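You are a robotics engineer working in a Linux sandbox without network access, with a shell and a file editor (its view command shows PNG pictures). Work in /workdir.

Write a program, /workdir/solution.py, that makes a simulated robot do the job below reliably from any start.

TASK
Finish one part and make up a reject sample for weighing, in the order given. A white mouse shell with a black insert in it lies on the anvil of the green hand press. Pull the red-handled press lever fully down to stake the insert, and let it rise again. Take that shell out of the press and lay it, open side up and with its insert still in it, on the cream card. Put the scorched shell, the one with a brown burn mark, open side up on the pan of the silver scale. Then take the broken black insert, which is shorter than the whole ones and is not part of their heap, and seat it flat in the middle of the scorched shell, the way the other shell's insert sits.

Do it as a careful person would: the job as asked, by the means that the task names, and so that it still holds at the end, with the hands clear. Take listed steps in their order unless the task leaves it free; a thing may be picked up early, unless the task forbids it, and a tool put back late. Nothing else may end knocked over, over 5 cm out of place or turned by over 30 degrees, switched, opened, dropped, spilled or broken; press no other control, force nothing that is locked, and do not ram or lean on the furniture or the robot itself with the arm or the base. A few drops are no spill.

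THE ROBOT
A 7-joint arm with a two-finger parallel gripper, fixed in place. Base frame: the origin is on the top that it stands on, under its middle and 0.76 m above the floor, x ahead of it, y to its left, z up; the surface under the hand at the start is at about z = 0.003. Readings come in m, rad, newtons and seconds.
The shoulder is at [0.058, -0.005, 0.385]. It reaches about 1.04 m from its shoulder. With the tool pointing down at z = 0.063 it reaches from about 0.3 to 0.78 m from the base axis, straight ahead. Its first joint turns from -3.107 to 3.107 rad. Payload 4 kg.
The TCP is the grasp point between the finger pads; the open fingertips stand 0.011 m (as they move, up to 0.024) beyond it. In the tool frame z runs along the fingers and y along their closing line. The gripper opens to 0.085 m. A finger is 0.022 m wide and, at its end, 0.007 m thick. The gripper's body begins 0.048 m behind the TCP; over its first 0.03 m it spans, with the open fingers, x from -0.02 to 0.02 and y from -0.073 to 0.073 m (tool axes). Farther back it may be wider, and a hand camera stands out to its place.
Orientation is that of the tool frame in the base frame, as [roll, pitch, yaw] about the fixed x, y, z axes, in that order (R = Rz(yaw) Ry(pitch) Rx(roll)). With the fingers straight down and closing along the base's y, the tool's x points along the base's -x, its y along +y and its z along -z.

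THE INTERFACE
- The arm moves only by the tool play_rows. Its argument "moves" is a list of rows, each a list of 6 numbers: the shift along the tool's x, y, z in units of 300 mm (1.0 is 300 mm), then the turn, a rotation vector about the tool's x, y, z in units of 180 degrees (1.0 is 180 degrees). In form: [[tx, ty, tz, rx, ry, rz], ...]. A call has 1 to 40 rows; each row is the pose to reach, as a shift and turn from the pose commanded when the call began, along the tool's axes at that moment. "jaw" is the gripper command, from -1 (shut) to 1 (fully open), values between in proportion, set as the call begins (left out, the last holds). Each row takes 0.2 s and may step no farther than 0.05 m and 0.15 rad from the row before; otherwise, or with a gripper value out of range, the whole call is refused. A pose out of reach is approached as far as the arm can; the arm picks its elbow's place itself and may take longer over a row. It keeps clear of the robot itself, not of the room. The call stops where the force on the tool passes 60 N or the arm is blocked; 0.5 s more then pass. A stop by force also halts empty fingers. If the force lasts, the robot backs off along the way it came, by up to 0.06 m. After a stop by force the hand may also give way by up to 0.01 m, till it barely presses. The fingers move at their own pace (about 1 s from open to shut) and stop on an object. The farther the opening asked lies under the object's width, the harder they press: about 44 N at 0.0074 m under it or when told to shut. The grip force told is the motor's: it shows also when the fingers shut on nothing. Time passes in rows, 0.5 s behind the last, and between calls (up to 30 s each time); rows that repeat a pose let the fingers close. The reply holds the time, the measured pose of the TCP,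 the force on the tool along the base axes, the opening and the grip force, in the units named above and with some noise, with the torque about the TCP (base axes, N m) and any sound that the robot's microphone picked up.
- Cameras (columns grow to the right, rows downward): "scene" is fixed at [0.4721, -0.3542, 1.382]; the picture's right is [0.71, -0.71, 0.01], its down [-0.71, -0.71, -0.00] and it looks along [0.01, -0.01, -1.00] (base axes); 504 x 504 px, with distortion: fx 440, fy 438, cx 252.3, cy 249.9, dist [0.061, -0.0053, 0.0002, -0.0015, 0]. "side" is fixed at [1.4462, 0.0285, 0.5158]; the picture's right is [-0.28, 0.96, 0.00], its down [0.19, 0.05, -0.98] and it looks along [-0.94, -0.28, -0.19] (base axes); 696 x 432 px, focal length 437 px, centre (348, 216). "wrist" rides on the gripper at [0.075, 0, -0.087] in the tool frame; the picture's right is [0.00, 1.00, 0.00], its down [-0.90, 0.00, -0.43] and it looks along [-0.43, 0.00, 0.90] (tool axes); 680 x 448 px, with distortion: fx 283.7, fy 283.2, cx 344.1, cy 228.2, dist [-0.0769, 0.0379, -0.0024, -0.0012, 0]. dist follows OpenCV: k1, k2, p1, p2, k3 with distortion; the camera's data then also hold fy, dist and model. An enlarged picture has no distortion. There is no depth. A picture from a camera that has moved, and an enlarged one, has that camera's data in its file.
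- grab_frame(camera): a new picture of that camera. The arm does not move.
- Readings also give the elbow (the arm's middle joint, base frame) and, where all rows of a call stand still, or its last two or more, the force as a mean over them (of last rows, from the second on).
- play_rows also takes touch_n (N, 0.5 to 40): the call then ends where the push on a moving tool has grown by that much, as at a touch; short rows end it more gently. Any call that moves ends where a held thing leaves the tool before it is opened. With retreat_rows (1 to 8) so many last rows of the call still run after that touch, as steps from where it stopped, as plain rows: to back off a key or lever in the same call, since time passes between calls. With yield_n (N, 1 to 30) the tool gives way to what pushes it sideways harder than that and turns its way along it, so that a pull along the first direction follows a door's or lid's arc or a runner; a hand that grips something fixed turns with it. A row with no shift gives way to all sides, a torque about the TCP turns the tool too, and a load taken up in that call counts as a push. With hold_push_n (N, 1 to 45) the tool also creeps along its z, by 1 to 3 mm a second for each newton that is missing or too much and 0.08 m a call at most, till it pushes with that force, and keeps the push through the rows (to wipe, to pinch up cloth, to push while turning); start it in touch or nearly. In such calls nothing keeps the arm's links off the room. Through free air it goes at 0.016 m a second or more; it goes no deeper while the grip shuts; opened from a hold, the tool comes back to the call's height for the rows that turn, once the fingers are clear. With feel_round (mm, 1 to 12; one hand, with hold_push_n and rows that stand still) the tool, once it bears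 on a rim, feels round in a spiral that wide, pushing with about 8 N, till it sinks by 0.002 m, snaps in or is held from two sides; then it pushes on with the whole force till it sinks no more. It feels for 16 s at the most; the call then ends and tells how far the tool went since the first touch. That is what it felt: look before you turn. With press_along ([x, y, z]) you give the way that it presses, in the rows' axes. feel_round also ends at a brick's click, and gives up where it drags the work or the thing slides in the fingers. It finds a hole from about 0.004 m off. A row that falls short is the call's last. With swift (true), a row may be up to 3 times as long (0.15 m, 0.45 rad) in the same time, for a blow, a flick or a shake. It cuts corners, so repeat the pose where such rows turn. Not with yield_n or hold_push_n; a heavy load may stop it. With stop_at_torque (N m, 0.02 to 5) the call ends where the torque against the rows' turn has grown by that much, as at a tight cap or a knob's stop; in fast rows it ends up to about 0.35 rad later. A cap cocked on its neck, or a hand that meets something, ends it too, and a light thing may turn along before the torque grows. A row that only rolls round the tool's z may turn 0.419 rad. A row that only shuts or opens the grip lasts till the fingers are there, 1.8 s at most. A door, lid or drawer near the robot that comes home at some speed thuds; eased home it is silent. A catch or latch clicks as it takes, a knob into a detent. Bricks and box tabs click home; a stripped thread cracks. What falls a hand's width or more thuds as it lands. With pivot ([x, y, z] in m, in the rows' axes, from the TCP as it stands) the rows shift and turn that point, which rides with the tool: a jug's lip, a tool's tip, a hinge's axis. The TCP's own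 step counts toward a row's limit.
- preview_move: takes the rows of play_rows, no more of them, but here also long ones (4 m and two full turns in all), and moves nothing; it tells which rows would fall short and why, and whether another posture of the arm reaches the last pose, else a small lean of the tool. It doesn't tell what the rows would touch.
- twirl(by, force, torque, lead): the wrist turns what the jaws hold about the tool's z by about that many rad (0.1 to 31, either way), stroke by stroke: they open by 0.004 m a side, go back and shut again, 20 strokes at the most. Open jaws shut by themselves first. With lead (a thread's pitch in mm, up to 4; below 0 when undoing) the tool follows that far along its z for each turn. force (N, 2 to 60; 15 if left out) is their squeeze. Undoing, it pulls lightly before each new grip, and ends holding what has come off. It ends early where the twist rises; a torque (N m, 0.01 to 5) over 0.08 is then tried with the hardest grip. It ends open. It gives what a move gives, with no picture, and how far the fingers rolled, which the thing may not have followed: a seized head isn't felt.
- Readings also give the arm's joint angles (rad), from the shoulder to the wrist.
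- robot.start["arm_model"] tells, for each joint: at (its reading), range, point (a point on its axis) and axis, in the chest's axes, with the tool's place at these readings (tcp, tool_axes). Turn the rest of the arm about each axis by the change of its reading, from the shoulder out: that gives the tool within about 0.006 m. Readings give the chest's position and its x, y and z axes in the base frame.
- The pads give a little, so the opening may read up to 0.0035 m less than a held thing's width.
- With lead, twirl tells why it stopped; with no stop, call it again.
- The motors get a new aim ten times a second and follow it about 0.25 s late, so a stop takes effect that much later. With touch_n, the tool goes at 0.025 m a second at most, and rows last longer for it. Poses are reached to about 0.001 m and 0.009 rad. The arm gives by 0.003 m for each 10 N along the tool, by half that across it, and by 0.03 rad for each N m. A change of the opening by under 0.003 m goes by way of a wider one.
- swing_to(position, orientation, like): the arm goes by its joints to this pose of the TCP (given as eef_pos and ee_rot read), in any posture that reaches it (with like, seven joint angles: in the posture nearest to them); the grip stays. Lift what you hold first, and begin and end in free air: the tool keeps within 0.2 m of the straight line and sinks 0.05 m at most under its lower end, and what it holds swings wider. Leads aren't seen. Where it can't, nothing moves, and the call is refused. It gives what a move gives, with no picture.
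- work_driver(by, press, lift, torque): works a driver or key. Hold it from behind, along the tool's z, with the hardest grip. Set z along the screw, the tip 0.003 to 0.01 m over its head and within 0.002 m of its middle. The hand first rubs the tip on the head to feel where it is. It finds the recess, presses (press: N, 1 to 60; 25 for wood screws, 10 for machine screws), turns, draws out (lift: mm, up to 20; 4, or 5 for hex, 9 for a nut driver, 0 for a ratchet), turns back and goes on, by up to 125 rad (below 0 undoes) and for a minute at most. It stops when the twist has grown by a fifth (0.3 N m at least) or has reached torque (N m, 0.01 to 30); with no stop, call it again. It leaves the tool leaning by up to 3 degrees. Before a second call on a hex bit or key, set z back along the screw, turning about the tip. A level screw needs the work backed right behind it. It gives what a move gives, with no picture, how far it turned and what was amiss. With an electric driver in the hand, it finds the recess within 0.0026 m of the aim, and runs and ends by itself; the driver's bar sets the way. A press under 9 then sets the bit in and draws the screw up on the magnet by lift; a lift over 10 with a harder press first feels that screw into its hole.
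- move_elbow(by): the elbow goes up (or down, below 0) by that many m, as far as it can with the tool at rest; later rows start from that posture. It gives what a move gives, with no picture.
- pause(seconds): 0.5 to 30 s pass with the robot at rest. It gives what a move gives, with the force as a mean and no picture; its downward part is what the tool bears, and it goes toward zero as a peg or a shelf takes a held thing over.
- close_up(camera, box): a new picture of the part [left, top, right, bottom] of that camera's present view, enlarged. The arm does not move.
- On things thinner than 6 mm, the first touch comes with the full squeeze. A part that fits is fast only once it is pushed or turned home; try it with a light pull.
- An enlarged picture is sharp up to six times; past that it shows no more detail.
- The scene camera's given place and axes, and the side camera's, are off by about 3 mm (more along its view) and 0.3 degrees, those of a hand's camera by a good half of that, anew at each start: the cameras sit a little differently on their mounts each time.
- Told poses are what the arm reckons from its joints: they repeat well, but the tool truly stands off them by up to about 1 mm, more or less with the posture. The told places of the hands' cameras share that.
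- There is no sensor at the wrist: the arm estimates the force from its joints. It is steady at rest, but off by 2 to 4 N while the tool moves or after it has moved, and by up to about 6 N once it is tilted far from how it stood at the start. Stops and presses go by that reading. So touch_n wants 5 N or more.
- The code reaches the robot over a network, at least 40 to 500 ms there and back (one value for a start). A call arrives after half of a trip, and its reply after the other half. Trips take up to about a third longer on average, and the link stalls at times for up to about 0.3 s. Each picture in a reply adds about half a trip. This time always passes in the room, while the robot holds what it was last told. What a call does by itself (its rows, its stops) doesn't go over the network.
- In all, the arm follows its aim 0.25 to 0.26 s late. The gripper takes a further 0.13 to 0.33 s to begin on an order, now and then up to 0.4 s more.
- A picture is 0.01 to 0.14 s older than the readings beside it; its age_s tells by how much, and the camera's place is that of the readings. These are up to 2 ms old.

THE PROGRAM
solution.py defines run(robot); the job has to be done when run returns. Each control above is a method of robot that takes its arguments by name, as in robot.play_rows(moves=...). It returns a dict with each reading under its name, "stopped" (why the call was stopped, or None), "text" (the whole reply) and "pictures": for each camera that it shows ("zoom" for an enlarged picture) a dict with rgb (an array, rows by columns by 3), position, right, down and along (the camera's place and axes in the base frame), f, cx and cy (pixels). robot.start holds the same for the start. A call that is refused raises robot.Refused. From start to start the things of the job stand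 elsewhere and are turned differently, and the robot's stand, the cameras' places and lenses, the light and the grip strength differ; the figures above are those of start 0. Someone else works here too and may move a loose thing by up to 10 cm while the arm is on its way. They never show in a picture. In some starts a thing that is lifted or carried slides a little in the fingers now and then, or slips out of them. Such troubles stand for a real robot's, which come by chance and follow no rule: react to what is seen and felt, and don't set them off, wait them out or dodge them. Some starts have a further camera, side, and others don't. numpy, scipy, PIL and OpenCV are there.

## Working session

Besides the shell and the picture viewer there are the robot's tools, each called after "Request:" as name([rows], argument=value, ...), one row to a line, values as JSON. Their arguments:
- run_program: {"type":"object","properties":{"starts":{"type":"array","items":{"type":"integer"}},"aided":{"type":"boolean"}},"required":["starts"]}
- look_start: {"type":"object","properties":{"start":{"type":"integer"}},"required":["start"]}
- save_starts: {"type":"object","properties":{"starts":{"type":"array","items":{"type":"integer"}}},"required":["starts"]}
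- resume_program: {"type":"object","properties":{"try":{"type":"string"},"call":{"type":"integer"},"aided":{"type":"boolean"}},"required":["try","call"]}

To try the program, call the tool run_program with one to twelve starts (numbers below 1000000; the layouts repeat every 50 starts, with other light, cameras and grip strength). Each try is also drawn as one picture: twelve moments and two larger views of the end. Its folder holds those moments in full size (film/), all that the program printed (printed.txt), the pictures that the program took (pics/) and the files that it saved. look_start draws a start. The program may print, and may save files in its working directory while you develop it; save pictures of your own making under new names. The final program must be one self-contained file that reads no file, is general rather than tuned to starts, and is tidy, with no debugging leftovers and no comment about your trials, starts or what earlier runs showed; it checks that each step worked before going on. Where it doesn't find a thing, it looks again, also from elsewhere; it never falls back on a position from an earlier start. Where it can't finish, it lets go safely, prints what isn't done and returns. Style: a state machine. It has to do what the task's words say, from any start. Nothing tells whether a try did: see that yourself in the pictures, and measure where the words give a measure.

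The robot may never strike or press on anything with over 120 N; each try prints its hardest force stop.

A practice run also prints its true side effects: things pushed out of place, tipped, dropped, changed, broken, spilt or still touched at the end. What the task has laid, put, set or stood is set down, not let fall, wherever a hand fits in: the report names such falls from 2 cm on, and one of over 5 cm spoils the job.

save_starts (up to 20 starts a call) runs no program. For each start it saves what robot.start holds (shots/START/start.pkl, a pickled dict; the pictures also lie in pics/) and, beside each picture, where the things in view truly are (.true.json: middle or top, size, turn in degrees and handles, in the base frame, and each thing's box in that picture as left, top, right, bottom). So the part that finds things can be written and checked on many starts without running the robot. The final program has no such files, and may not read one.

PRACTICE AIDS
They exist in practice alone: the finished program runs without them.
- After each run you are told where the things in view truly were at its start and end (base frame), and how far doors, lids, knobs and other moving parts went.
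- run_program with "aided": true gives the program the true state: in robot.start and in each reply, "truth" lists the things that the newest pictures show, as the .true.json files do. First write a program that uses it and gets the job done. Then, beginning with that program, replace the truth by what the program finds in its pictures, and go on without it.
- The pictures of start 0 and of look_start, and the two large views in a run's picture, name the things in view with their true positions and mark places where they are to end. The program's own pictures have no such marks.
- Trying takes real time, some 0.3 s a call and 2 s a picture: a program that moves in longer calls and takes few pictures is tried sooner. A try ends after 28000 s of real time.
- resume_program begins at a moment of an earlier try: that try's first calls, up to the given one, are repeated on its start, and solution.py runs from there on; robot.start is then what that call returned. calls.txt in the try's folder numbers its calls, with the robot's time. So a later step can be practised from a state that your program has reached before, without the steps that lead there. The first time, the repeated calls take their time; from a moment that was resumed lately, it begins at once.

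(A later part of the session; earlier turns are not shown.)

Request:
run_program(starts=[11,15,16,19,20,21,22,23,36,37,38,39], aided=true)

```text
start 11: the program ran to its end; ended at 510 s after 316 calls; force stops 0; side effects: none; picture: runs/038_start11/film.png
truly, at the start (base frame, m): press lever middle [0.697, 0.677, 0.364], turned to -0.0 degrees (shut 0.0, open 110.0); mouse shell middle [0.666, 0.607, 0.129], turned 41.0 degrees; batch card middle [0.511, 0.423, 0.003], turned 56.0 degrees; scorched mouse shell middle [0.222, 0.682, 0.014], turned -81.0 degrees; bench scale pan top [0.369, 0.564, 0.021], turned 45.0 degrees; broken button insert middle [0.148, 0.552, 0.002], turned 6.0 degrees; mouse shell seat top [0.222, 0.682, 0.002], turned -81.0 degrees
truly, at the end (base frame, m): press lever middle [0.697, 0.677, 0.364], turned to -0.0 degrees (shut 0.0, open 110.0); mouse shell middle [0.511, 0.424, 0.018], turned 56.0 degrees; batch card middle [0.511, 0.423, 0.003], turned 56.0 degrees; scorched mouse shell middle [0.371, 0.564, 0.035], turned -134.0 degrees; bench scale pan top [0.369, 0.564, 0.021], turned 45.0 degrees; broken button insert middle [0.148, 0.552, 0.002], turned 6.0 degrees; mouse shell seat top [0.371, 0.564, 0.023], turned -134.0 degrees
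truly, parts that move: press lever turns from 0 (shut) to 110 (open) degrees: -0 at the start, -0 to 105 on the way, -0 at the end; press ram slides from 0 (shut) to 31 (open) mm: 0 at the start, 0 to 29.2 on the way, 0 at the end; bench scale tare button slides from 0 (shut) to 2 (open) mm: -0 at the start, -0 to -0 on the way, -0 at the end
328 find_insert: the broken insert is not to be found
492 find_insert: the broken insert is not to be found
510 Not done: seating the broken insert, the last check

start 15: the program ran to its end; ended at 678 s after 371 calls; force stops 0; side effects: none; picture: runs/038_start15/film.png
truly, at the start (base frame, m): press lever middle [0.642, -0.661, 0.364], turned to -0.0 degrees (shut 0.0, open 110.0); mouse shell middle [0.572, -0.63, 0.129], turned -49.0 degrees; batch card middle [0.389, -0.488, 0.003], turned -45.0 degrees; scorched mouse shell middle [0.625, -0.188, 0.014], turned -139.0 degrees; bench scale pan top [0.529, -0.334, 0.021], turned -45.0 degrees; broken button insert middle [0.586, -0.07, 0.002], turned -73.0 degrees; mouse shell seat top [0.625, -0.188, 0.002], turned -139.0 degrees
truly, at the end (base frame, m): press lever middle [0.642, -0.661, 0.364], turned to -0.0 degrees (shut 0.0, open 110.0); mouse shell middle [0.392, -0.49, 0.018], turned -44.0 degrees; batch card middle [0.389, -0.488, 0.003], turned -45.0 degrees; scorched mouse shell middle [0.529, -0.334, 0.035], turned 135.0 degrees; bench scale pan top [0.529, -0.334, 0.021], turned -45.0 degrees; broken button insert middle [0.534, -0.338, 0.025], turned 135.0 degrees; mouse shell seat top [0.529, -0.334, 0.023], turned 135.0 degrees; button insert middle [0.38, -0.272, 0.03], turned -126.0 degrees; button insert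 middle [0.375, -0.259, 0.034], turned -145.0 degrees; button insert middle [0.364, -0.279, 0.024], turned 72.0 degrees; button insert middle [0.299, -0.335, 0.026], turned -131.0 degrees; button insert middle [0.384, -0.259, 0.023], turned -120.0 degrees; button insert middle [0.304, -0.334, 0.022], turned 105.0 degrees; button insert middle [0.355, -0.291, 0.014], turned -127.0 degrees; press ram middle [0.579, -0.625, 0.274], slid to 0.0 (shut 0.0, open 0.031); bench scale tare button middle [0.494, -0.446, 0.022], slid to -0.0 (shut 0.0, open 0.002)
truly, parts that move: press lever turns from 0 (shut) to 110 (open) degrees: -0 at the start, -0 to 105.1 on the way, -0 at the end; press ram slides from 0 (shut) to 31 (open) mm: 0 at the start, 0 to 29.2 on the way, 0 at the end; bench scale tare button slides from 0 (shut) to 2 (open) mm: -0 at the start, -0 to -0 on the way, -0 at the end
97 lay_part: it slipped out of the fingers
145 lay_part: it slipped out of the fingers
346 seat_insert: it slipped out of the fingers
456 seat_insert: it slipped out of the fingers
578 seat_insert: it slipped out of the fingers
678 Done.

start 16: the program ran to its end; ended at 787 s after 402 calls; force stops 0; side effects: none; picture: runs/038_start16/film.png
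truly, at the start (base frame, m): press lever middle [0.606, -0.626, 0.364], turned to -0.0 degrees (shut 0.0, open 110.0); mouse shell middle [0.536, -0.595, 0.129], turned -49.0 degrees; batch card middle [0.33, -0.426, 0.003], turned -32.0 degrees; scorched mouse shell middle [0.612, -0.163, 0.014], turned 96.0 degrees; bench scale pan top [0.494, -0.298, 0.021], turned -45.0 degrees; broken button insert middle [0.508, -0.086, 0.002], turned 20.0 degrees; mouse shell seat top [0.612, -0.163, 0.002], turned 96.0 degrees
truly, at the end (base frame, m): press lever middle [0.606, -0.626, 0.364], turned to -0.0 degrees (shut 0.0, open 110.0); mouse shell middle [0.332, -0.425, 0.018], turned -32.0 degrees; batch card middle [0.33, -0.426, 0.003], turned -32.0 degrees; scorched mouse shell middle [0.495, -0.299, 0.035], turned 136.0 degrees; bench scale pan top [0.494, -0.298, 0.021], turned -45.0 degrees; broken button insert middle [0.5, -0.304, 0.025], turned 137.0 degrees; mouse shell seat top [0.495, -0.299, 0.023], turned 136.0 degrees; button insert middle [0.34, -0.224, 0.034], turned -145.0 degrees; button insert middle [0.345, -0.236, 0.03], turned -126.0 degrees; button insert middle [0.329, -0.243, 0.024], turned 72.0 degrees; button insert middle [0.263, -0.3, 0.026], turned -131.0 degrees; button insert middle [0.349, -0.224, 0.023], turned -121.0 degrees; button insert middle [0.269, -0.299, 0.022], turned 105.0 degrees; button insert middle [0.32, -0.256, 0.014], turned -127.0 degrees; button insert middle [0.354, -0.217, 0.02], turned -11.0 degrees; button insert middle [0.357, -0.235, 0.015], turned -115.0 degrees
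truly, parts that move: press lever turns from 0 (shut) to 110 (open) degrees: -0 at the start, -0 to 105.3 on the way, -0 at the end; press ram slides from 0 (shut) to 31 (open) mm: 0 at the start, 0 to 29.3 on the way, 0 at the end; bench scale tare button slides from 0 (shut) to 2 (open) mm: -0 at the start, -0 to -0 on the way, -0 at the end
236 weigh_shell: it slipped out of the fingers
376 seat_insert: it slipped out of the fingers
438 seat_insert: TEST DROP i 20 []
545 seat_insert: it slipped out of the fingers
578 fetch_insert: the fingers did not get the insert
787 Done.

start 19: the program ran to its end; ended at 490 s after 293 calls; force stops 0; side effects: none; picture: runs/038_start19/film.png
truly, at the start (base frame, m): press lever middle [0.606, -0.626, 0.364], turned to -0.0 degrees (shut 0.0, open 110.0); mouse shell middle [0.536, -0.595, 0.129], turned -49.0 degrees; batch card middle [0.315, -0.428, 0.003], turned -46.0 degrees; scorched mouse shell middle [0.623, -0.203, 0.014], turned -43.0 degrees; bench scale pan top [0.494, -0.298, 0.021], turned -45.0 degrees; broken button insert middle [0.584, -0.046, 0.002], turned -170.0 degrees; mouse shell seat top [0.623, -0.203, 0.002], turned -43.0 degrees
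truly, at the end (base frame, m): press lever middle [0.606, -0.626, 0.364], turned to -0.0 degrees (shut 0.0, open 110.0); mouse shell middle [0.316, -0.429, 0.018], turned -46.0 degrees; batch card middle [0.315, -0.428, 0.003], turned -46.0 degrees; scorched mouse shell middle [0.481, -0.298, 0.035], turned -37.0 degrees; bench scale pan top [0.494, -0.298, 0.021], turned -45.0 degrees; broken button insert middle [0.476, -0.294, 0.025], turned -38.0 degrees; mouse shell seat top [0.481, -0.298, 0.023], turned -37.0 degrees; button insert middle [0.34, -0.224, 0.034], turned -145.0 degrees; button insert middle [0.345, -0.236, 0.03], turned -126.0 degrees; button insert middle [0.329, -0.243, 0.024], turned 72.0 degrees; button insert middle [0.263, -0.3, 0.026], turned -131.0 degrees; button insert middle [0.269, -0.299, 0.022], turned 105.0 degrees; button insert middle [0.349, -0.224, 0.023], turned -121.0 degrees; button insert middle [0.32, -0.256, 0.014], turned -127.0 degrees; button insert middle [0.354, -0.217, 0.02], turned -11.0 degrees; button insert middle [0.357, -0.235, 0.015], turned -115.0 degrees
truly, parts that move: press lever turns from 0 (shut) to 110 (open) degrees: -0 at the start, -0 to 105.2 on the way, -0 at the end; press ram slides from 0 (shut) to 31 (open) mm: 0 at the start, 0 to 29.3 on the way, 0 at the end; bench scale tare button slides from 0 (shut) to 2 (open) mm: -0 at the start, -0 to -0 on the way, -0 at the end
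209 seat_insert: it slipped out of the fingers
271 seat_insert: TEST DROP i 26 []
305 fetch_insert: the fingers did not get the insert
394 the pins do not show
490 Done.

start 20: the program ran to its end; ended at 463 s after 232 calls; force stops 0; side effects: none; picture: runs/038_start20/film.png
truly, at the start (base frame, m): press lever middle [0.641, -0.661, 0.364], turned to -0.0 degrees (shut 0.0, open 110.0); mouse shell middle [0.572, -0.63, 0.129], turned -49.0 degrees; batch card middle [0.389, -0.488, 0.003], turned -45.0 degrees; scorched mouse shell middle [0.665, -0.212, 0.014], turned -45.0 degrees; bench scale pan top [0.529, -0.334, 0.021], turned -45.0 degrees; broken button insert middle [0.591, -0.142, 0.002], turned -57.0 degrees; mouse shell seat top [0.665, -0.212, 0.002], turned -45.0 degrees
truly, at the end (base frame, m): press lever middle [0.641, -0.661, 0.364], turned to -0.0 degrees (shut 0.0, open 110.0); mouse shell middle [0.391, -0.487, 0.018], turned -45.0 degrees; batch card middle [0.389, -0.488, 0.003], turned -45.0 degrees; scorched mouse shell middle [0.531, -0.333, 0.035], turned -45.0 degrees; bench scale pan top [0.529, -0.334, 0.021], turned -45.0 degrees; broken button insert middle [0.526, -0.328, 0.025], turned -45.0 degrees; mouse shell seat top [0.531, -0.333, 0.023], turned -45.0 degrees; button insert middle [0.38, -0.272, 0.03], turned -126.0 degrees; button insert middle [0.375, -0.259, 0.034], turned -145.0 degrees; button insert middle [0.364, -0.279, 0.024], turned 72.0 degrees; button insert middle [0.299, -0.335, 0.026], turned -131.0 degrees; button insert middle [0.384, -0.259, 0.023], turned -121.0 degrees; button insert middle [0.304, -0.334, 0.022], turned 105.0 degrees; button insert middle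 [0.355, -0.291, 0.014], turned -127.0 degrees; button insert middle [0.392, -0.27, 0.015], turned -115.0 degrees; press ram middle [0.579, -0.625, 0.274], slid to 0.0 (shut 0.0, open 0.031)
truly, parts that move: press lever turns from 0 (shut) to 110 (open) degrees: -0 at the start, -0 to 105.3 on the way, -0 at the end; press ram slides from 0 (shut) to 31 (open) mm: 0 at the start, 0 to 29.3 on the way, 0 at the end; bench scale tare button slides from 0 (shut) to 2 (open) mm: -0 at the start, -0 to -0 on the way, -0 at the end
463 Done.

start 21: the program ran to its end; ended at 292 s after 170 calls; force stops 0; side effects: none; picture: runs/038_start21/film.png
truly, at the start (base frame, m): press lever middle [0.571, -0.59, 0.364], turned to -0.0 degrees (shut 0.0, open 110.0); mouse shell middle [0.501, -0.559, 0.129], turned -49.0 degrees; batch card middle [0.318, -0.417, 0.003], turned -45.0 degrees; scorched mouse shell middle [0.576, -0.103, 0.014], turned 33.0 degrees; bench scale pan top [0.458, -0.263, 0.021], turned -45.0 degrees; broken button insert middle [0.439, -0.062, 0.002], turned -93.0 degrees; mouse shell seat top [0.576, -0.103, 0.002], turned 33.0 degrees
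truly, at the end (base frame, m): press lever middle [0.571, -0.59, 0.364], turned to -0.0 degrees (shut 0.0, open 110.0); mouse shell middle [0.32, -0.417, 0.018], turned -45.0 degrees; batch card middle [0.318, -0.417, 0.003], turned -45.0 degrees; scorched mouse shell middle [0.459, -0.262, 0.035], turned -45.0 degrees; bench scale pan top [0.458, -0.263, 0.021], turned -45.0 degrees; broken button insert middle [0.454, -0.257, 0.025], turned -45.0 degrees; mouse shell seat top [0.459, -0.262, 0.023], turned -45.0 degrees; button insert middle [0.309, -0.201, 0.03], turned -126.0 degrees; button insert middle [0.304, -0.188, 0.034], turned -145.0 degrees; button insert middle [0.293, -0.208, 0.024], turned 72.0 degrees; button insert middle [0.228, -0.264, 0.026], turned -131.0 degrees; button insert middle [0.233, -0.263, 0.022], turned 105.0 degrees; button insert middle [0.313, -0.188, 0.023], turned -120.0 degrees; button insert middle [0.284, -0.22, 0.014], turned -127.0 degrees; press ram middle [0.509, -0.554, 0.274], slid to 0.0 (shut 0.0, open 0.031); bench scale tare button middle [0.424, -0.375, 0.022], slid to -0.0 (shut 0.0, open 0.002)
truly, parts that move: press lever turns from 0 (shut) to 110 (open) degrees: -0 at the start, -0 to 105.3 on the way, -0 at the end; press ram slides from 0 (shut) to 31 (open) mm: 0 at the start, 0 to 29.3 on the way, 0 at the end; bench scale tare button slides from 0 (shut) to 2 (open) mm: -0 at the start, -0 to -0 on the way, -0 at the end
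292 Done.

start 22: the program ran to its end; ended at 651 s after 305 calls; force stops 0; side effects: none; picture: runs/038_start22/film.png
truly, at the start (base frame, m): press lever middle [0.606, -0.626, 0.364], turned to -0.0 degrees (shut 0.0, open 110.0); mouse shell middle [0.536, -0.595, 0.129], turned -49.0 degrees; batch card middle [0.354, -0.453, 0.003], turned -45.0 degrees; scorched mouse shell middle [0.594, -0.127, 0.014], turned 64.0 degrees; bench scale pan top [0.494, -0.298, 0.021], turned -45.0 degrees; broken button insert middle [0.52, -0.035, 0.002], turned 19.0 degrees; mouse shell seat top [0.594, -0.127, 0.002], turned 64.0 degrees
truly, at the end (base frame, m): press lever middle [0.606, -0.626, 0.364], turned to -0.0 degrees (shut 0.0, open 110.0); mouse shell middle [0.354, -0.451, 0.018], turned -45.0 degrees; batch card middle [0.354, -0.453, 0.003], turned -45.0 degrees; scorched mouse shell middle [0.495, -0.295, 0.035], turned 139.0 degrees; bench scale pan top [0.494, -0.298, 0.021], turned -45.0 degrees; broken button insert middle [0.499, -0.299, 0.025], turned 140.0 degrees; mouse shell seat top [0.495, -0.295, 0.023], turned 139.0 degrees; button insert middle [0.345, -0.236, 0.03], turned -126.0 degrees; button insert middle [0.34, -0.224, 0.034], turned -145.0 degrees; button insert middle [0.329, -0.243, 0.024], turned 72.0 degrees; button insert middle [0.263, -0.3, 0.026], turned -131.0 degrees; button insert middle [0.349, -0.224, 0.023], turned -121.0 degrees; button insert middle [0.269, -0.299, 0.022], turned 105.0 degrees; button insert middle [0.32, -0.256, 0.014], turned -127.0 degrees; press ram middle [0.544, -0.59, 0.274], slid to 0.0 (shut 0.0, open 0.031); bench scale tare button middle [0.459,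 -0.411, 0.022], slid to -0.0 (shut 0.0, open 0.002)
truly, parts that move: press lever turns from 0 (shut) to 110 (open) degrees: -0 at the start, -0 to 105.3 on the way, -0 at the end; press ram slides from 0 (shut) to 31 (open) mm: 0 at the start, 0 to 29.3 on the way, 0 at the end; bench scale tare button slides from 0 (shut) to 2 (open) mm: -0 at the start, -0 to -0 on the way, -0 at the end
293 lay_aside: it slipped out of the fingers
651 Done.

start 23: the program ran to its end; ended at 377 s after 202 calls; force stops 0; side effects: none; picture: runs/038_start23/film.png
truly, at the start (base frame, m): press lever middle [0.606, -0.626, 0.364], turned to -0.0 degrees (shut 0.0, open 110.0); mouse shell middle [0.536, -0.595, 0.129], turned -49.0 degrees; batch card middle [0.354, -0.453, 0.003], turned -45.0 degrees; scorched mouse shell middle [0.633, -0.2, 0.014], turned -66.0 degrees; bench scale pan top [0.494, -0.298, 0.021], turned -45.0 degrees; broken button insert middle [0.571, -0.093, 0.002], turned -160.0 degrees; mouse shell seat top [0.633, -0.2, 0.002], turned -66.0 degrees
truly, at the end (base frame, m): press lever middle [0.606, -0.626, 0.364], turned to -0.0 degrees (shut 0.0, open 110.0); mouse shell middle [0.354, -0.452, 0.018], turned -46.0 degrees; batch card middle [0.354, -0.453, 0.003], turned -45.0 degrees; scorched mouse shell middle [0.494, -0.301, 0.035], turned -46.0 degrees; bench scale pan top [0.494, -0.298, 0.021], turned -45.0 degrees; broken button insert middle [0.489, -0.296, 0.025], turned -46.0 degrees; mouse shell seat top [0.494, -0.301, 0.023], turned -46.0 degrees; button insert middle [0.345, -0.236, 0.03], turned -126.0 degrees; button insert middle [0.34, -0.224, 0.034], turned -145.0 degrees; button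 insert middle [0.329, -0.243, 0.024], turned 72.0 degrees; button insert middle [0.263, -0.3, 0.026], turned -131.0 degrees; button insert middle [0.349, -0.224, 0.023], turned -121.0 degrees; button insert middle [0.269, -0.299, 0.022], turned 105.0 degrees; button insert middle [0.32, -0.256, 0.014], turned -127.0 degrees; button insert middle [0.357, -0.235, 0.015], turned -115.0 degrees; bench scale tare button middle [0.459, -0.411, 0.022], slid to -0.0 (shut 0.0, open 0.002)
truly, parts that move: press lever turns from 0 (shut) to 110 (open) degrees: -0 at the start, -0 to 105.2 on the way, -0 at the end; press ram slides from 0 (shut) to 31 (open) mm: 0 at the start, 0 to 29.3 on the way, 0 at the end; bench scale tare button slides from 0 (shut) to 2 (open) mm: -0 at the start, -0 to -0 on the way, -0 at the end
235 seat_insert: the fingers did not get the insert
376 Done.

start 36: the program ran to its end; ended at 316 s after 196 calls; force stops 0; side effects: none; picture: runs/038_start36/film.png
truly, at the start (base frame, m): press lever middle [0.642, -0.661, 0.364], turned to -0.0 degrees (shut 0.0, open 110.0); mouse shell middle [0.572, -0.63, 0.129], turned -49.0 degrees; batch card middle [0.389, -0.488, 0.003], turned -45.0 degrees; scorched mouse shell middle [0.665, -0.212, 0.014], turned -45.0 degrees; bench scale pan top [0.529, -0.334, 0.021], turned -45.0 degrees; broken button insert middle [0.549, -0.135, 0.002], turned 92.0 degrees; mouse shell seat top [0.665, -0.212, 0.002], turned -45.0 degrees
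truly, at the end (base frame, m): press lever middle [0.642, -0.661, 0.364], turned to -0.0 degrees (shut 0.0, open 110.0); mouse shell middle [0.39, -0.489, 0.018], turned -46.0 degrees; batch card middle [0.389, -0.488, 0.003], turned -45.0 degrees; scorched mouse shell middle [0.53, -0.335, 0.035], turned -45.0 degrees; bench scale pan top [0.529, -0.334, 0.021], turned -45.0 degrees; broken button insert middle [0.525, -0.33, 0.025], turned -46.0 degrees; mouse shell seat top [0.53, -0.335, 0.023], turned -45.0 degrees; button insert middle [0.38, -0.272, 0.03], turned -126.0 degrees; button insert middle [0.375, -0.259, 0.034], turned -145.0 degrees; button insert middle [0.364, -0.279, 0.024], turned 72.0 degrees; button insert middle [0.299, -0.335, 0.026], turned -131.0 degrees; button insert middle [0.384, -0.259, 0.023], turned -120.0 degrees; button insert middle [0.304, -0.334, 0.022], turned 105.0 degrees; button insert middle [0.355, -0.291, 0.014], turned -127.0 degrees; press ram middle [0.579, -0.625, 0.274], slid to 0.0 (shut 0.0, open 0.031); button insert middle [0.392, -0.27, 0.015], turned -115.0 degrees
truly, parts that move: press lever turns from 0 (shut) to 110 (open) degrees: -0 at the start, -0 to 105 on the way, -0 at the end; press ram slides from 0 (shut) to 31 (open) mm: 0 at the start, 0 to 29.2 on the way, 0 at the end; bench scale tare button slides from 0 (shut) to 2 (open) mm: -0 at the start, -0 to -0 on the way, -0 at the end
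316 Done.

start 37: the program ran to its end; ended at 370 s after 201 calls; force stops 0; side effects: none; picture: runs/038_start37/film.png
truly, at the start (base frame, m): press lever middle [0.606, -0.625, 0.364], turned to -0.0 degrees (shut 0.0, open 110.0); mouse shell middle [0.537, -0.595, 0.129], turned -49.0 degrees; batch card middle [0.368, -0.438, 0.003], turned 140.0 degrees; scorched mouse shell middle [0.617, -0.119, 0.014], turned 102.0 degrees; bench scale pan top [0.494, -0.298, 0.021], turned -45.0 degrees; broken button insert middle [0.55, -0.017, 0.002], turned 109.0 degrees; mouse shell seat top [0.617, -0.119, 0.002], turned 102.0 degrees
truly, at the end (base frame, m): press lever middle [0.606, -0.625, 0.364], turned to -0.0 degrees (shut 0.0, open 110.0); mouse shell middle [0.37, -0.438, 0.018], turned -39.0 degrees; batch card middle [0.368, -0.438, 0.003], turned 140.0 degrees; scorched mouse shell middle [0.492, -0.299, 0.035], turned 137.0 degrees; bench scale pan top [0.494, -0.298, 0.021], turned -45.0 degrees; broken button insert middle [0.497, -0.304, 0.025], turned 138.0 degrees; mouse shell seat top [0.492, -0.299, 0.023], turned 137.0 degrees; button insert middle [0.345, -0.236, 0.03], turned -126.0 degrees; button insert middle [0.34, -0.224, 0.034], turned -145.0 degrees; button insert middle [0.329, -0.243, 0.024], turned 72.0 degrees; button insert middle [0.349, -0.224, 0.023], turned -120.0 degrees; button insert middle [0.263, -0.299, 0.026], turned -131.0 degrees; button insert middle [0.269, -0.299, 0.022], turned 105.0 degrees; button insert middle [0.32, -0.255, 0.014], turned -127.0 degrees; button insert middle [0.357, -0.234, 0.015], turned -115.0 degrees; button insert middle [0.354, -0.217, 0.02],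 turned -11.0 degrees
truly, parts that move: press lever turns from 0 (shut) to 110 (open) degrees: -0 at the start, -0 to 105.3 on the way, -0 at the end; press ram slides from 0 (shut) to 31 (open) mm: 0 at the start, 0 to 29.3 on the way, 0 at the end; bench scale tare button slides from 0 (shut) to 2 (open) mm: -0 at the start, -0 to -0 on the way, -0 at the end
370 Done.

start 38: the program ran to its end; ended at 270 s after 155 calls; force stops 0; side effects: none; picture: runs/038_start38/film.png
truly, at the start (base frame, m): press lever middle [0.606, -0.625, 0.364], turned to -0.0 degrees (shut 0.0, open 110.0); mouse shell middle [0.537, -0.595, 0.129], turned -49.0 degrees; batch card middle [0.354, -0.452, 0.003], turned -45.0 degrees; scorched mouse shell middle [0.629, -0.177, 0.014], turned -45.0 degrees; bench scale pan top [0.494, -0.298, 0.021], turned -45.0 degrees; broken button insert middle [0.596, -0.058, 0.002], turned -22.0 degrees; mouse shell seat top [0.629, -0.177, 0.002], turned -45.0 degrees
truly, at the end (base frame, m): press lever middle [0.606, -0.625, 0.364], turned to -0.0 degrees (shut 0.0, open 110.0); mouse shell middle [0.354, -0.454, 0.018], turned -45.0 degrees; batch card middle [0.354, -0.452, 0.003], turned -45.0 degrees; scorched mouse shell middle [0.494, -0.3, 0.035], turned -46.0 degrees; bench scale pan top [0.494, -0.298, 0.021], turned -45.0 degrees; broken button insert middle [0.489, -0.295, 0.025], turned -46.0 degrees; mouse shell seat top [0.494, -0.3, 0.023], turned -46.0 degrees; button insert middle [0.345, -0.236, 0.03], turned -126.0 degrees; button insert middle [0.34, -0.224, 0.034], turned -145.0 degrees; button insert middle [0.329, -0.243, 0.024], turned 72.0 degrees; button insert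 middle [0.263, -0.299, 0.026], turned -131.0 degrees; button insert middle [0.349, -0.224, 0.023], turned -120.0 degrees; button insert middle [0.269, -0.299, 0.022], turned 105.0 degrees; button insert middle [0.32, -0.255, 0.014], turned -127.0 degrees; press ram middle [0.544, -0.59, 0.274], slid to 0.0 (shut 0.0, open 0.031); button insert middle [0.357, -0.234, 0.015], turned -115.0 degrees
truly, parts that move: press lever turns from 0 (shut) to 110 (open) degrees: -0 at the start, -0 to 105.2 on the way, -0 at the end; press ram slides from 0 (shut) to 31 (open) mm: 0 at the start, 0 to 29.3 on the way, 0 at the end; bench scale tare button slides from 0 (shut) to 2 (open) mm: -0 at the start, -0 to -0 on the way, -0 at the end
270 Done.

start 39: the program ran to its end; ended at 527 s after 290 calls; force stops 0; side effects: none; picture: runs/038_start39/film.png
truly, at the start (base frame, m): press lever middle [0.606, -0.625, 0.364], turned to -0.0 degrees (shut 0.0, open 110.0); mouse shell middle [0.537, -0.595, 0.129], turned -49.0 degrees; batch card middle [0.354, -0.452, 0.003], turned -45.0 degrees; scorched mouse shell middle [0.578, -0.035, 0.014], turned 34.0 degrees; bench scale pan top [0.494, -0.298, 0.021], turned -45.0 degrees; broken button insert middle [0.547, 0.058, 0.002], turned -68.0 degrees; mouse shell seat top [0.578, -0.035, 0.002], turned 34.0 degrees
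truly, at the end (base frame, m): press lever middle [0.606, -0.625, 0.364], turned to -0.0 degrees (shut 0.0, open 110.0); mouse shell middle [0.354, -0.453, 0.018], turned -46.0 degrees; batch card middle [0.354, -0.452, 0.003], turned -45.0 degrees; scorched mouse shell middle [0.493, -0.298, 0.035], turned -46.0 degrees; bench scale pan top [0.493, -0.299, 0.021], turned -45.0 degrees; broken button insert middle [0.489, -0.293, 0.025], turned -46.0 degrees; mouse shell seat top [0.493, -0.298, 0.023], turned -46.0 degrees; button insert middle [0.345, -0.236, 0.03], turned -126.0 degrees; button insert middle [0.34, -0.224, 0.034], turned -145.0 degrees; button insert middle [0.329, -0.243, 0.024], turned 72.0 degrees; button insert middle [0.263, -0.299, 0.026], turned -131.0 degrees; button insert middle [0.349, -0.224, 0.023], turned -120.0 degrees; button insert middle [0.269, -0.299, 0.022], turned 105.0 degrees; button insert middle [0.32, -0.255, 0.014], turned -127.0 degrees; press ram middle [0.544, -0.59, 0.274], slid to 0.0 (shut 0.0, open 0.031); button insert middle [0.357, -0.234, 0.015], turned -115.0 degrees
truly, parts that move: press lever turns from 0 (shut) to 110 (open) degrees: -0 at the start, -0 to 105.2 on the way, -0 at the end; press ram slides from 0 (shut) to 31 (open) mm: 0 at the start, 0 to 29.3 on the way, 0 at the end; bench scale tare button slides from 0 (shut) to 2 (open) mm: -0 at the start, -0 to -0 on the way, -0 at the end
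268 seat_insert: it slipped out of the fingers
325 seat_insert: it slipped out of the fingers
382 seat_insert: it slipped out of the fingers
430 seat_insert: the fingers did not get the insert
527 Done.
```

```bash
cd /workdir; ls; wc -l src/*.py dev/hooks.py; cat runs/038_start11/log.txt | cut -c1-220 | head -150
```

```text
dev
dump.py
pics
runs
shots
solution.py
src
start0
  342 src/a_core.py
  353 src/b_vision.py
  790 src/c_job.py
  131 dev/hooks.py
 1616 total
   0 == survey
   1         TRUE insert <154.3 552.7 2.0 y6.0 t0.0> 0 tool <170.4 363.7 606.1 y174.1 t0.0>
   1         TRUE seat <222.0 682.0 2.0 y-81.0 t0.0>
   1    find_press view0 -> <681.6 696.1 -0.0 y60.0 t0.0>
   1 == stake
  12      swing <655.2 562.1 467.0 y-42.9 t87.9> [0.96, 0.83, 0.53, 1.6, -2.76, 0.99, 2.22]
  13         TRUE insert <154.3 552.7 2.0 y6.0 t0.0> 0 tool <-550.1 -254.0 -316.3 y75.2 t88.1>
  13         TRUE seat <222.0 682.0 2.0 y-81.0 t0.0>
  13      spot view1 STRIPS [[0.3326 <655.6 557.5 477.8 y54.0 t16.6>]]
  13    fit [view1] STRIPS <655.6 557.5 477.8 y54.0 t16.6> 0.002 -> [<656.7 559.1 474.9 y54.0 t16.6> 1]
  14         TRUE insert <154.3 552.7 2.0 y6.0 t0.0> 0 tool <-550.1 -253.3 -316.8 y75.1 t88.2>
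  14         TRUE seat <222.0 682.0 2.0 y-81.0 t0.0>
  14      spot view2 HANDLE [[0.8342 <727.2 669.8 469.0 y-30.0 t90.0>]]
  14    fit [view2] HANDLE <727.2 669.8 469.0 y-30.0 t90.0> 0.002 -> [<728.2 669.2 470.8 y-30.0 t90.0> 0.8989]
  14    handle_offset -> [-0.0048, -0.0007, 0.0]
  16      move 1 <691.6 618.0 469.6 y-42.9 t87.9> at <691.3 618.4 469.1 y-43.5 t87.8> op 0.0851 0.1 F [0.4 0.2 -0.1]  
  19      move 1 <726.7 666.6 471.8 y-42.9 t87.9> at <727.1 666.8 471.9 y-43.5 t87.8> op 0.0851 0 F [-0.7 0.3 0.6]  
  22      move 1 <726.8 666.6 471.8 y-43.1 t87.9> at <726.6 667.0 472.3 y-44.5 t87.5> op 0.0361 0.1 F [1.8 0.3 0.8]  
  27      move 26 <841.1 600.5 197.2 y-40.3 t85.7> at <842.6 600.1 199.0 y-40.2 t85.9> op 0.0365 1.5 F [0.6 1.6 5.2]  
  32      move 13 <799.5 624.5 126.8 y-43.5 t84.1> at <827.7 610.0 168.0 y-42.1 t86.1> op 0.0365 1.7 F [0.3 -0.3 5.1] stopped in row 13: the force on the tool changed b [heard: thud]
  35      move 1 <827.7 610.0 168.0 y-42.1 t86.1> at <827.6 609.3 165.5 y-41.8 t88.1> op 0.0369 2.2 F [0.6 -2.3 6] stopped in row 11: the arm was blocked (hand on so 
  41      move 28 <726.7 666.6 471.8 y-42.9 t87.9> at <726.9 667.9 469.5 y-41.7 t88.3> op 0.0361 0 F [1.1 1.8 2.2]  
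  44      move 1 <726.7 667.0 471.1 y-42.5 t88.0> at <726.6 668.3 469.0 y-41.7 t88.3> op 0.0851 0.1 F [0.9 1.4 2.3]  
  45      move 1 <650.6 561.3 467.0 y-42.9 t87.9> at <649.9 562.7 465.9 y-41.7 t88.3> op 0.0851 0 F [0.3 1.2 1.3]  
  46         TRUE insert <154.3 552.7 2.0 y6.0 t0.0> 0 tool <-548.4 -252.0 -311.9 y75.1 t88.3>
  46         TRUE seat <222.0 682.0 2.0 y-81.0 t0.0>
  46      spot view3 HANDLE [[0.8474 <725.7 667.1 467.9 y-30.0 t90.0>]]
  46    fit [view3] HANDLE <725.7 667.1 467.9 y-30.0 t90.0> 0.002 -> [<726.5 666.7 471.6 y-30.0 t90.0> 0.9101]
  46    handle_offset -> [-0.0005, -0.0005, 0.0]
  46 == check_part
  48         TRUE insert <154.3 552.7 2.0 y6.0 t0.0> 0 tool <-548.9 -250.9 -312.0 y75.0 t88.3>
  48         TRUE seat <222.0 682.0 2.0 y-81.0 t0.0>
  48    sightings view4 scale [0.4738, 0.4867, -0.0] 0.6 -> [(0.83 <368.8 566.7 21.0 y45.0 t0.0> SCALE)]
  58      swing <352.3 541.5 225.4 y56.9 t25.5> [1.22, 0.65, 0.19, 1.69, -0.21, 0.38, 0.08]
  60         TRUE insert <154.3 552.7 2.0 y6.0 t0.0> 0 tool <-185.8 -171.0 159.7 y53.7 t25.6>
  60         TRUE seat <222.0 682.0 2.0 y-81.0 t0.0>
  60    sightings view5 scale [0.3688, 0.5667, 0.021] 0.13 -> [(0.90 <368.8 566.7 21.0 y45.0 t0.0> SCALE)]
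  61         TRUE insert <154.3 552.7 2.0 y6.0 t0.0> 0 tool <-185.8 -171.0 159.6 y53.7 t25.6>
  61         TRUE seat <222.0 682.0 2.0 y-81.0 t0.0>
  61    sightings view6 scale [0.3688, 0.5667, 0.021] 0.012 -> [(0.89 <368.8 566.7 21.0 y45.0 t0.0> SCALE)]
  61    fit [view6] SCALE <368.8 566.7 21.0 y45.0 t0.0> 0.006 -> [<369.1 564.7 21.0 y45.1 t0.0> 0.9437]
  63         TRUE insert <154.3 552.7 2.0 y6.0 t0.0> 0 tool <-185.8 -171.0 159.6 y53.7 t25.6>
  63         TRUE seat <222.0 682.0 2.0 y-81.0 t0.0>
  63    sightings view7 card [0.2275, 0.7059, 0.021] 0.6 -> [(0.91 <515.5 425.9 4.0 y60.0 t0.0> CARD)]
  68      swing <492.3 406.7 137.2 y39.6 t25.5> [1.14, 0.84, 0.57, 1.83, -1.35, 0.36, 1.11]
  70         TRUE insert <154.3 552.7 2.0 y6.0 t0.0> 0 tool <-209.3 -327.1 50.7 y36.4 t25.5>
  70         TRUE seat <222.0 682.0 2.0 y-81.0 t0.0>
  70    sightings view8 card [0.5155, 0.4259, 0.004] 0.13 -> [(0.92 <511.5 425.9 4.0 y52.5 t0.0> CARD)]
  72         TRUE insert <154.3 552.7 2.0 y6.0 t0.0> 0 tool <-209.3 -327.1 50.7 y36.4 t25.5>
  72         TRUE seat <222.0 682.0 2.0 y-81.0 t0.0>
  72    sightings view9 card [0.5115, 0.4259, 0.004] 0.012 -> [(0.92 <511.5 425.9 4.0 y52.5 t0.0> CARD)]
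  72    fit [view9] CARD <511.5 425.9 4.0 y52.5 t0.0> 0.0048 -> [<510.6 423.8 4.0 y56.2 t0.0> 1]
  79      swing <584.4 509.7 227.2 y50.3 t65.5> [0.85, 0.91, 0.22, 1.84, 0.31, -0.79, -0.32]
  80         TRUE insert <154.3 552.7 2.0 y6.0 t0.0> 0 tool <-306.8 -357.1 -126.5 y66.6 t65.4>
  80         TRUE seat <222.0 682.0 2.0 y-81.0 t0.0>
  80      spot view10 WHOLEp [[0.7971 <665.8 608.6 117.0 y41.7 t0.0>]]
  80    fit [view10] WHOLEp <665.8 608.6 117.0 y41.7 t0.0> 0.00156 -> [<665.6 608.3 117.0 y39.6 t0.0> 0.9141]
  80 == lay_part
  85      swing <590.7 500.8 259.1 y-6.1 t31.6> [0.78, 0.79, 0.13, 1.32, -0.38, 0.53, -0.47]
  87      move 1 <619.8 537.9 182.4 y-6.1 t31.6> at <620.4 538.1 182.2 y-6.2 t31.6> op 0.0175 0 F [-0.6 1.6 0.5]  
  88         TRUE insert <154.3 552.7 2.0 y6.0 t0.0> 0 tool <-497.5 45.2 9.6 y-3.4 t31.7>
  88         TRUE seat <222.0 682.0 2.0 y-81.0 t0.0>
  88         TRUE tilted mouse shell [0.809 0.686 0.034] -57 11
  88         TRUE tilted mouse shell [0.804 0.69 0.024] -58 3
  88         TRUE tilted mouse shell [0.765 0.753 0.048] 39 166
  88      spot view11 WHOLEp [[0.8312 <666.4 607.3 117.0 y39.6 t0.0>]]
  88    still_there finished part <665.6 608.3 115.0 y39.6 t0.0> -> True
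  91      move 1 <632.8 554.4 148.4 y-6.1 t31.6> at <633.2 555.1 147.8 y-6.2 t31.7> op 0.0175 0.1 F [-0.4 0.2 1]  
  93      move 1 <632.9 554.6 148.2 y-6.1 t31.6> at <632.6 554.5 148.4 y-6.2 t31.8> op 0.0027 26.5 F [-0.5 1.3 1.7]  
  97      move 4 <494.5 362.8 49.4 y10.5 t31.6> at <494.9 362.9 49.0 y10.5 t31.5> op 0.0023 26.4 F [-1.3 -0.2 -0.9]  
 100      move 1 <494.5 362.8 29.4 y10.5 t31.6> at <495.3 362.7 36.1 y10.2 t31.9> op 0.0023 26.6 F [-2 0.5 2.2] stopped in row 9: the force on the tool changed by 
 101      move 1 <495.3 362.7 36.1 y10.2 t31.9> at <494.3 363.1 36.0 y10.5 t31.5> op 0.0122 0.1 F [-1 -0.1 0.8]  
 103      move 1 <482.9 333.6 88.5 y10.5 t31.6> at <482.8 333.3 88.4 y10.8 t31.4> op 0.0122 0.1 F [-1 0.2 -0.2]  
 105      move 1 <482.9 333.6 128.5 y10.5 t31.6> at <482.9 333.7 128.8 y10.9 t31.5> op 0.0851 0.1 F [-2.2 -0.4 0.8]  
 105 == check_part
 111      swing <487.3 404.5 133.2 y39.7 t25.5> [0.43, 0.87, -0.53, 1.81, 1.45, 0.4, -1.35]
 112         TRUE insert <154.3 552.7 2.0 y6.0 t0.0> 0 tool <-202.5 -326.9 48.5 y36.5 t25.5>
 112         TRUE seat <222.0 682.0 2.0 y-81.0 t0.0>
 112    card_shows view12 -> True
 114      swing <488.4 404.4 87.1 y39.6 t25.5> [0.46, 0.96, -0.49, 1.81, 1.7, 0.38, -1.59]
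 116         TRUE insert <154.3 552.7 2.0 y6.0 t0.0> 0 tool <-183.3 -327.7 6.8 y36.5 t25.5>
 116         TRUE seat <222.0 682.0 2.0 y-81.0 t0.0>
 116    sightings view13 finished part [0.5117, 0.4237, 0.0] 0.13 -> [(0.79 <511.7 425.0 6.0 y52.5 t0.0> WHOLEp)]
 117         TRUE insert <154.3 552.7 2.0 y6.0 t0.0> 0 tool <-183.4 -327.7 6.7 y36.5 t25.5>
 117         TRUE seat <222.0 682.0 2.0 y-81.0 t0.0>
 117    sightings view14 finished part [0.5117, 0.425, 0.006] 0.012 -> [(0.83 <511.7 425.0 6.0 y52.5 t0.0> WHOLEp)]
 117    fit [view14] WHOLEp <511.7 425.0 6.0 y52.5 t0.0> 0.00156 -> [<511.4 425.0 6.0 y55.4 t0.0> 0.9834]
 117 == check_shell
 123      swing <352.3 541.5 225.4 y56.9 t25.5> [1.02, 0.65, -0.12, 1.68, 0.32, 0.38, -0.37]
 124         TRUE insert <154.3 552.7 2.0 y6.0 t0.0> 0 tool <-185.7 -173.0 158.3 y54.0 t25.7>
 124         TRUE seat <222.0 682.0 2.0 y-81.0 t0.0>
 124    sightings view15 scale [0.3688, 0.5667, 0.021] 0.13 -> [(0.91 <368.8 566.7 21.0 y45.0 t0.0> SCALE)]
 126         TRUE insert <154.3 552.7 2.0 y6.0 t0.0> 0 tool <-185.7 -173.0 158.3 y54.0 t25.7>
 126         TRUE seat <222.0 682.0 2.0 y-81.0 t0.0>
 126    sightings view16 scale [0.3688, 0.5667, 0.021] 0.012 -> [(0.90 <368.8 566.7 21.0 y45.0 t0.0> SCALE)]
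 126    fit [view16] SCALE <368.8 566.7 21.0 y45.0 t0.0> 0.006 -> [<369.1 565.0 21.0 y45.0 t0.0> 0.95]
 128         TRUE insert <154.3 552.7 2.0 y6.0 t0.0> 0 tool <-185.8 -172.9 158.3 y54.0 t25.7>
 128         TRUE seat <222.0 682.0 2.0 y-81.0 t0.0>
 128    sightings view17 scorched shell [0.2276, 0.7063, 0.021] 0.6 -> [(0.87 <224.6 682.3 0.0 y-82.5 t0.0> SCORCHEDg) (0.83 <224.6 682.3 3.0 y-82.5 t0.0> SCORCHEDd)]
 134      swing <215.1 653.6 123.5 y71.8 t25.5> [1.15, 0.96, -0.36, 1.5, 0.92, 0.4, -0.85]
 135         TRUE insert <154.3 552.7 2.0 y6.0 t0.0> 0 tool <-155.9 -26.4 60.3 y68.0 t25.4>
 135         TRUE seat <222.0 682.0 2.0 y-81.0 t0.0>
 135    sightings view18 scorched shell [0.2246, 0.6823, 0.0] 0.13 -> [(0.86 <221.6 682.3 0.0 y-82.5 t0.0> SCORCHEDg) (0.78 <221.6 685.3 3.0 y-82.5 t0.0> SCORCHEDd)]
 138         TRUE insert <154.3 552.7 2.0 y6.0 t0.0> 0 tool <-155.8 -26.4 60.3 y68.0 t25.4>
 138         TRUE seat <222.0 682.0 2.0 y-81.0 t0.0>
 138    sightings view19 scorched shell [0.2216, 0.6823, 0.0] 0.012 -> [(0.87 <221.6 682.3 0.0 y-82.5 t0.0> SCORCHEDg) (0.78 <221.6 685.3 3.0 y-82.5 t0.0> SCORCHEDd)]
 138    fit [view19] SCORCHEDg <221.6 682.3 0.0 y-82.5 t0.0> 0.0036 -> [<221.1 682.9 0.0 y-80.7 t0.0> 0.9492]
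 138    fit [view19] SCORCHEDd <221.6 685.3 3.0 y-82.5 t0.0> 0.0036 -> [<221.2 683.0 3.0 y-81.0 t0.0> 0.8051]
 138 == weigh_shell
 141      swing <162.6 572.2 146.3 y141.3 t30.0> [1.25, 0.84, -0.47, 1.83, 1.54, 0.63, -0.4]
 143      move 1 <190.7 607.4 68.4 y141.3 t30.0> at <190.6 606.5 67.2 y141.1 t29.6> op 0.0182 0.1 F [0.6 0.9 3]  
 144         TRUE insert <154.3 552.7 2.0 y6.0 t0.0> 0 tool <-5.5 -88.5 24.9 y139.1 t29.6>
 144         TRUE seat <222.0 682.0 2.0 y-81.0 t0.0>
 144      spot view20 BURN_MARK [[0.7106 <218.2 682.4 0.0 y-80.7 t0.0>]]
 144    still_there scorched shell <221.1 682.9 0.0 y-80.7 t0.0> -> True
 147      move 1 <203.2 623.0 33.7 y141.3 t30.0> at <203.4 622.7 33.2 y141.2 t29.6> op 0.0182 0.1 F [-0.5 0.2 0]  
 149      move 1 <203.3 622.9 33.6 y141.3 t29.9> at <202.6 622.3 33.2 y141.1 t29.9> op 0.0023 26.2 F [-0.4 -0.1 0.5]  
 152      move 3 <310.0 544.5 62.7 y87.0 t30.0> at <310.1 545.0 62.5 y87.0 t29.9> op 0.0023 27 F [0.5 1.1 0.9]  
 155      move 1 <310.0 544.5 46.7 y87.0 t30.0> at <310.0 545.3 52.7 y87.1 t30.0> op 0.0023 27.1 F [-1.1 0.2 0.8] stopped in row 8: the force on the tool changed by 
 156      move 1 <310.0 545.3 52.7 y87.1 t30.0> at <310.2 544.5 52.7 y87.1 t30.0> op 0.0122 0 F [-1.2 1.5 0.1]  
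 158      move 1 <280.0 546.1 106.7 y87.0 t30.0> at <278.9 545.3 106.6 y87.2 t29.9> op 0.0122 0.2 F [0.7 1.6 1]  
 160      move 1 <280.0 546.1 146.7 y87.0 t30.0> at <280.8 545.5 147.1 y86.9 t30.1> op 0.0851 0.1 F [-0.9 -2.1 0.5]  
 160 == check_shell
 163      swing <352.3 541.5 225.4 y56.9 t25.5> [1.01, 0.65, -0.13, 1.67, 0.32, 0.39, -0.37]
 164         TRUE insert <154.3 552.7 2.0 y6.0 t0.0> 0 tool <-184.1 -172.8 159.5 y54.0 t25.3>
 164         TRUE seat <371.0 564.0 23.0 y-134.0 t0.0>
 164    sightings view21 scale [0.3688, 0.5667, 0.021] 0.13 -> [(0.78 <368.8 566.7 21.0 y45.0 t0.0> SCALE)]
 166         TRUE insert <154.3 552.7 2.0 y6.0 t0.0> 0 tool <-184.3 -172.8 159.4 y54.0 t25.4>
 166         TRUE seat <371.0 564.0 23.0 y-134.0 t0.0>
 166    sightings view22 scale [0.3688, 0.5667, 0.021] 0.012 -> [(0.78 <368.8 566.7 21.0 y45.0 t0.0> SCALE)]
 166    fit [view22] SCALE <368.8 566.7 21.0 y45.0 t0.0> 0.006 -> [<369.0 565.1 21.0 y45.0 t0.0> 0.95]
 171      swing <353.5 540.5 123.5 y56.8 t25.5> [0.76, 0.93, -0.55, 1.72, 1.39, 0.45, -1.28]
 172         TRUE insert <154.3 552.7 2.0 y6.0 t0.0> 0 tool <-141.7 -173.3 67.0 y53.6 t25.4>
 172         TRUE seat <371.0 564.0 23.0 y-134.0 t0.0>
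 172    sightings view23 scorched shell [0.37, 0.5657, 0.0] 0.13 -> [(0.85 <373.0 565.7 21.0 y-135.0 t0.0> SCORCHEDp)]
 174         TRUE insert <154.3 552.7 2.0 y6.0 t0.0> 0 tool <-141.6 -173.3 66.9 y53.6 t25.4>
 174         TRUE seat <371.0 564.0 23.0 y-134.0 t0.0>
 174    sightings view24 scorched shell [0.373, 0.5657, 0.021] 0.012 -> [(0.84 <373.0 565.7 21.0 y-135.0 t0.0> SCORCHEDp)]
 174    fit [view24] SCORCHEDp <373.0 565.7 21.0 y-135.0 t0.0> 0.0036 -> [<370.8 565.1 21.0 y-134.0 t0.0> 0.8136]
 174 == check_insert
 180      swing <360.3 554.3 94.0 y46.0 t0.0> [1.04, 1.09, -0.09, 1.09, 0.1, 0.98, -0.33]
 182         TRUE insert <154.3 552.7 2.0 y6.0 t0.0> 0 tool <-144.1 -147.1 92.1 y40.0 t0.2>
 182         TRUE seat <371.0 564.0 23.0 y-134.0 t0.0>
 182      spot view25 BURN_MARK [[0.7525 <372.9 567.2 21.0 y-134.0 t0.0>]]
 182    still_there scorched shell <370.8 565.1 21.0 y-134.0 t0.0> -> True
 183         TRUE insert <154.3 552.7 2.0 y6.0 t0.0> 0 tool <-144.0 -147.1 92.0 y40.0 t0.2>
 183         TRUE seat <371.0 564.0 23.0 y-134.0 t0.0>
 185      move 1 <318.6 511.1 94.0 y46.0 t0.0> at <319.2 510.7 94.4 y46.0 t0.3> op 0.0851 0 F [0.7 0.2 0.6]  
 186         TRUE insert <154.3 552.7 2.0 y6.0 t0.0> 0 tool <-84.9 -147.9 91.9 y40.0 t0.1>
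 186         TRUE seat <371.0 564.0 23.0 y-134.0 t0.0>
```

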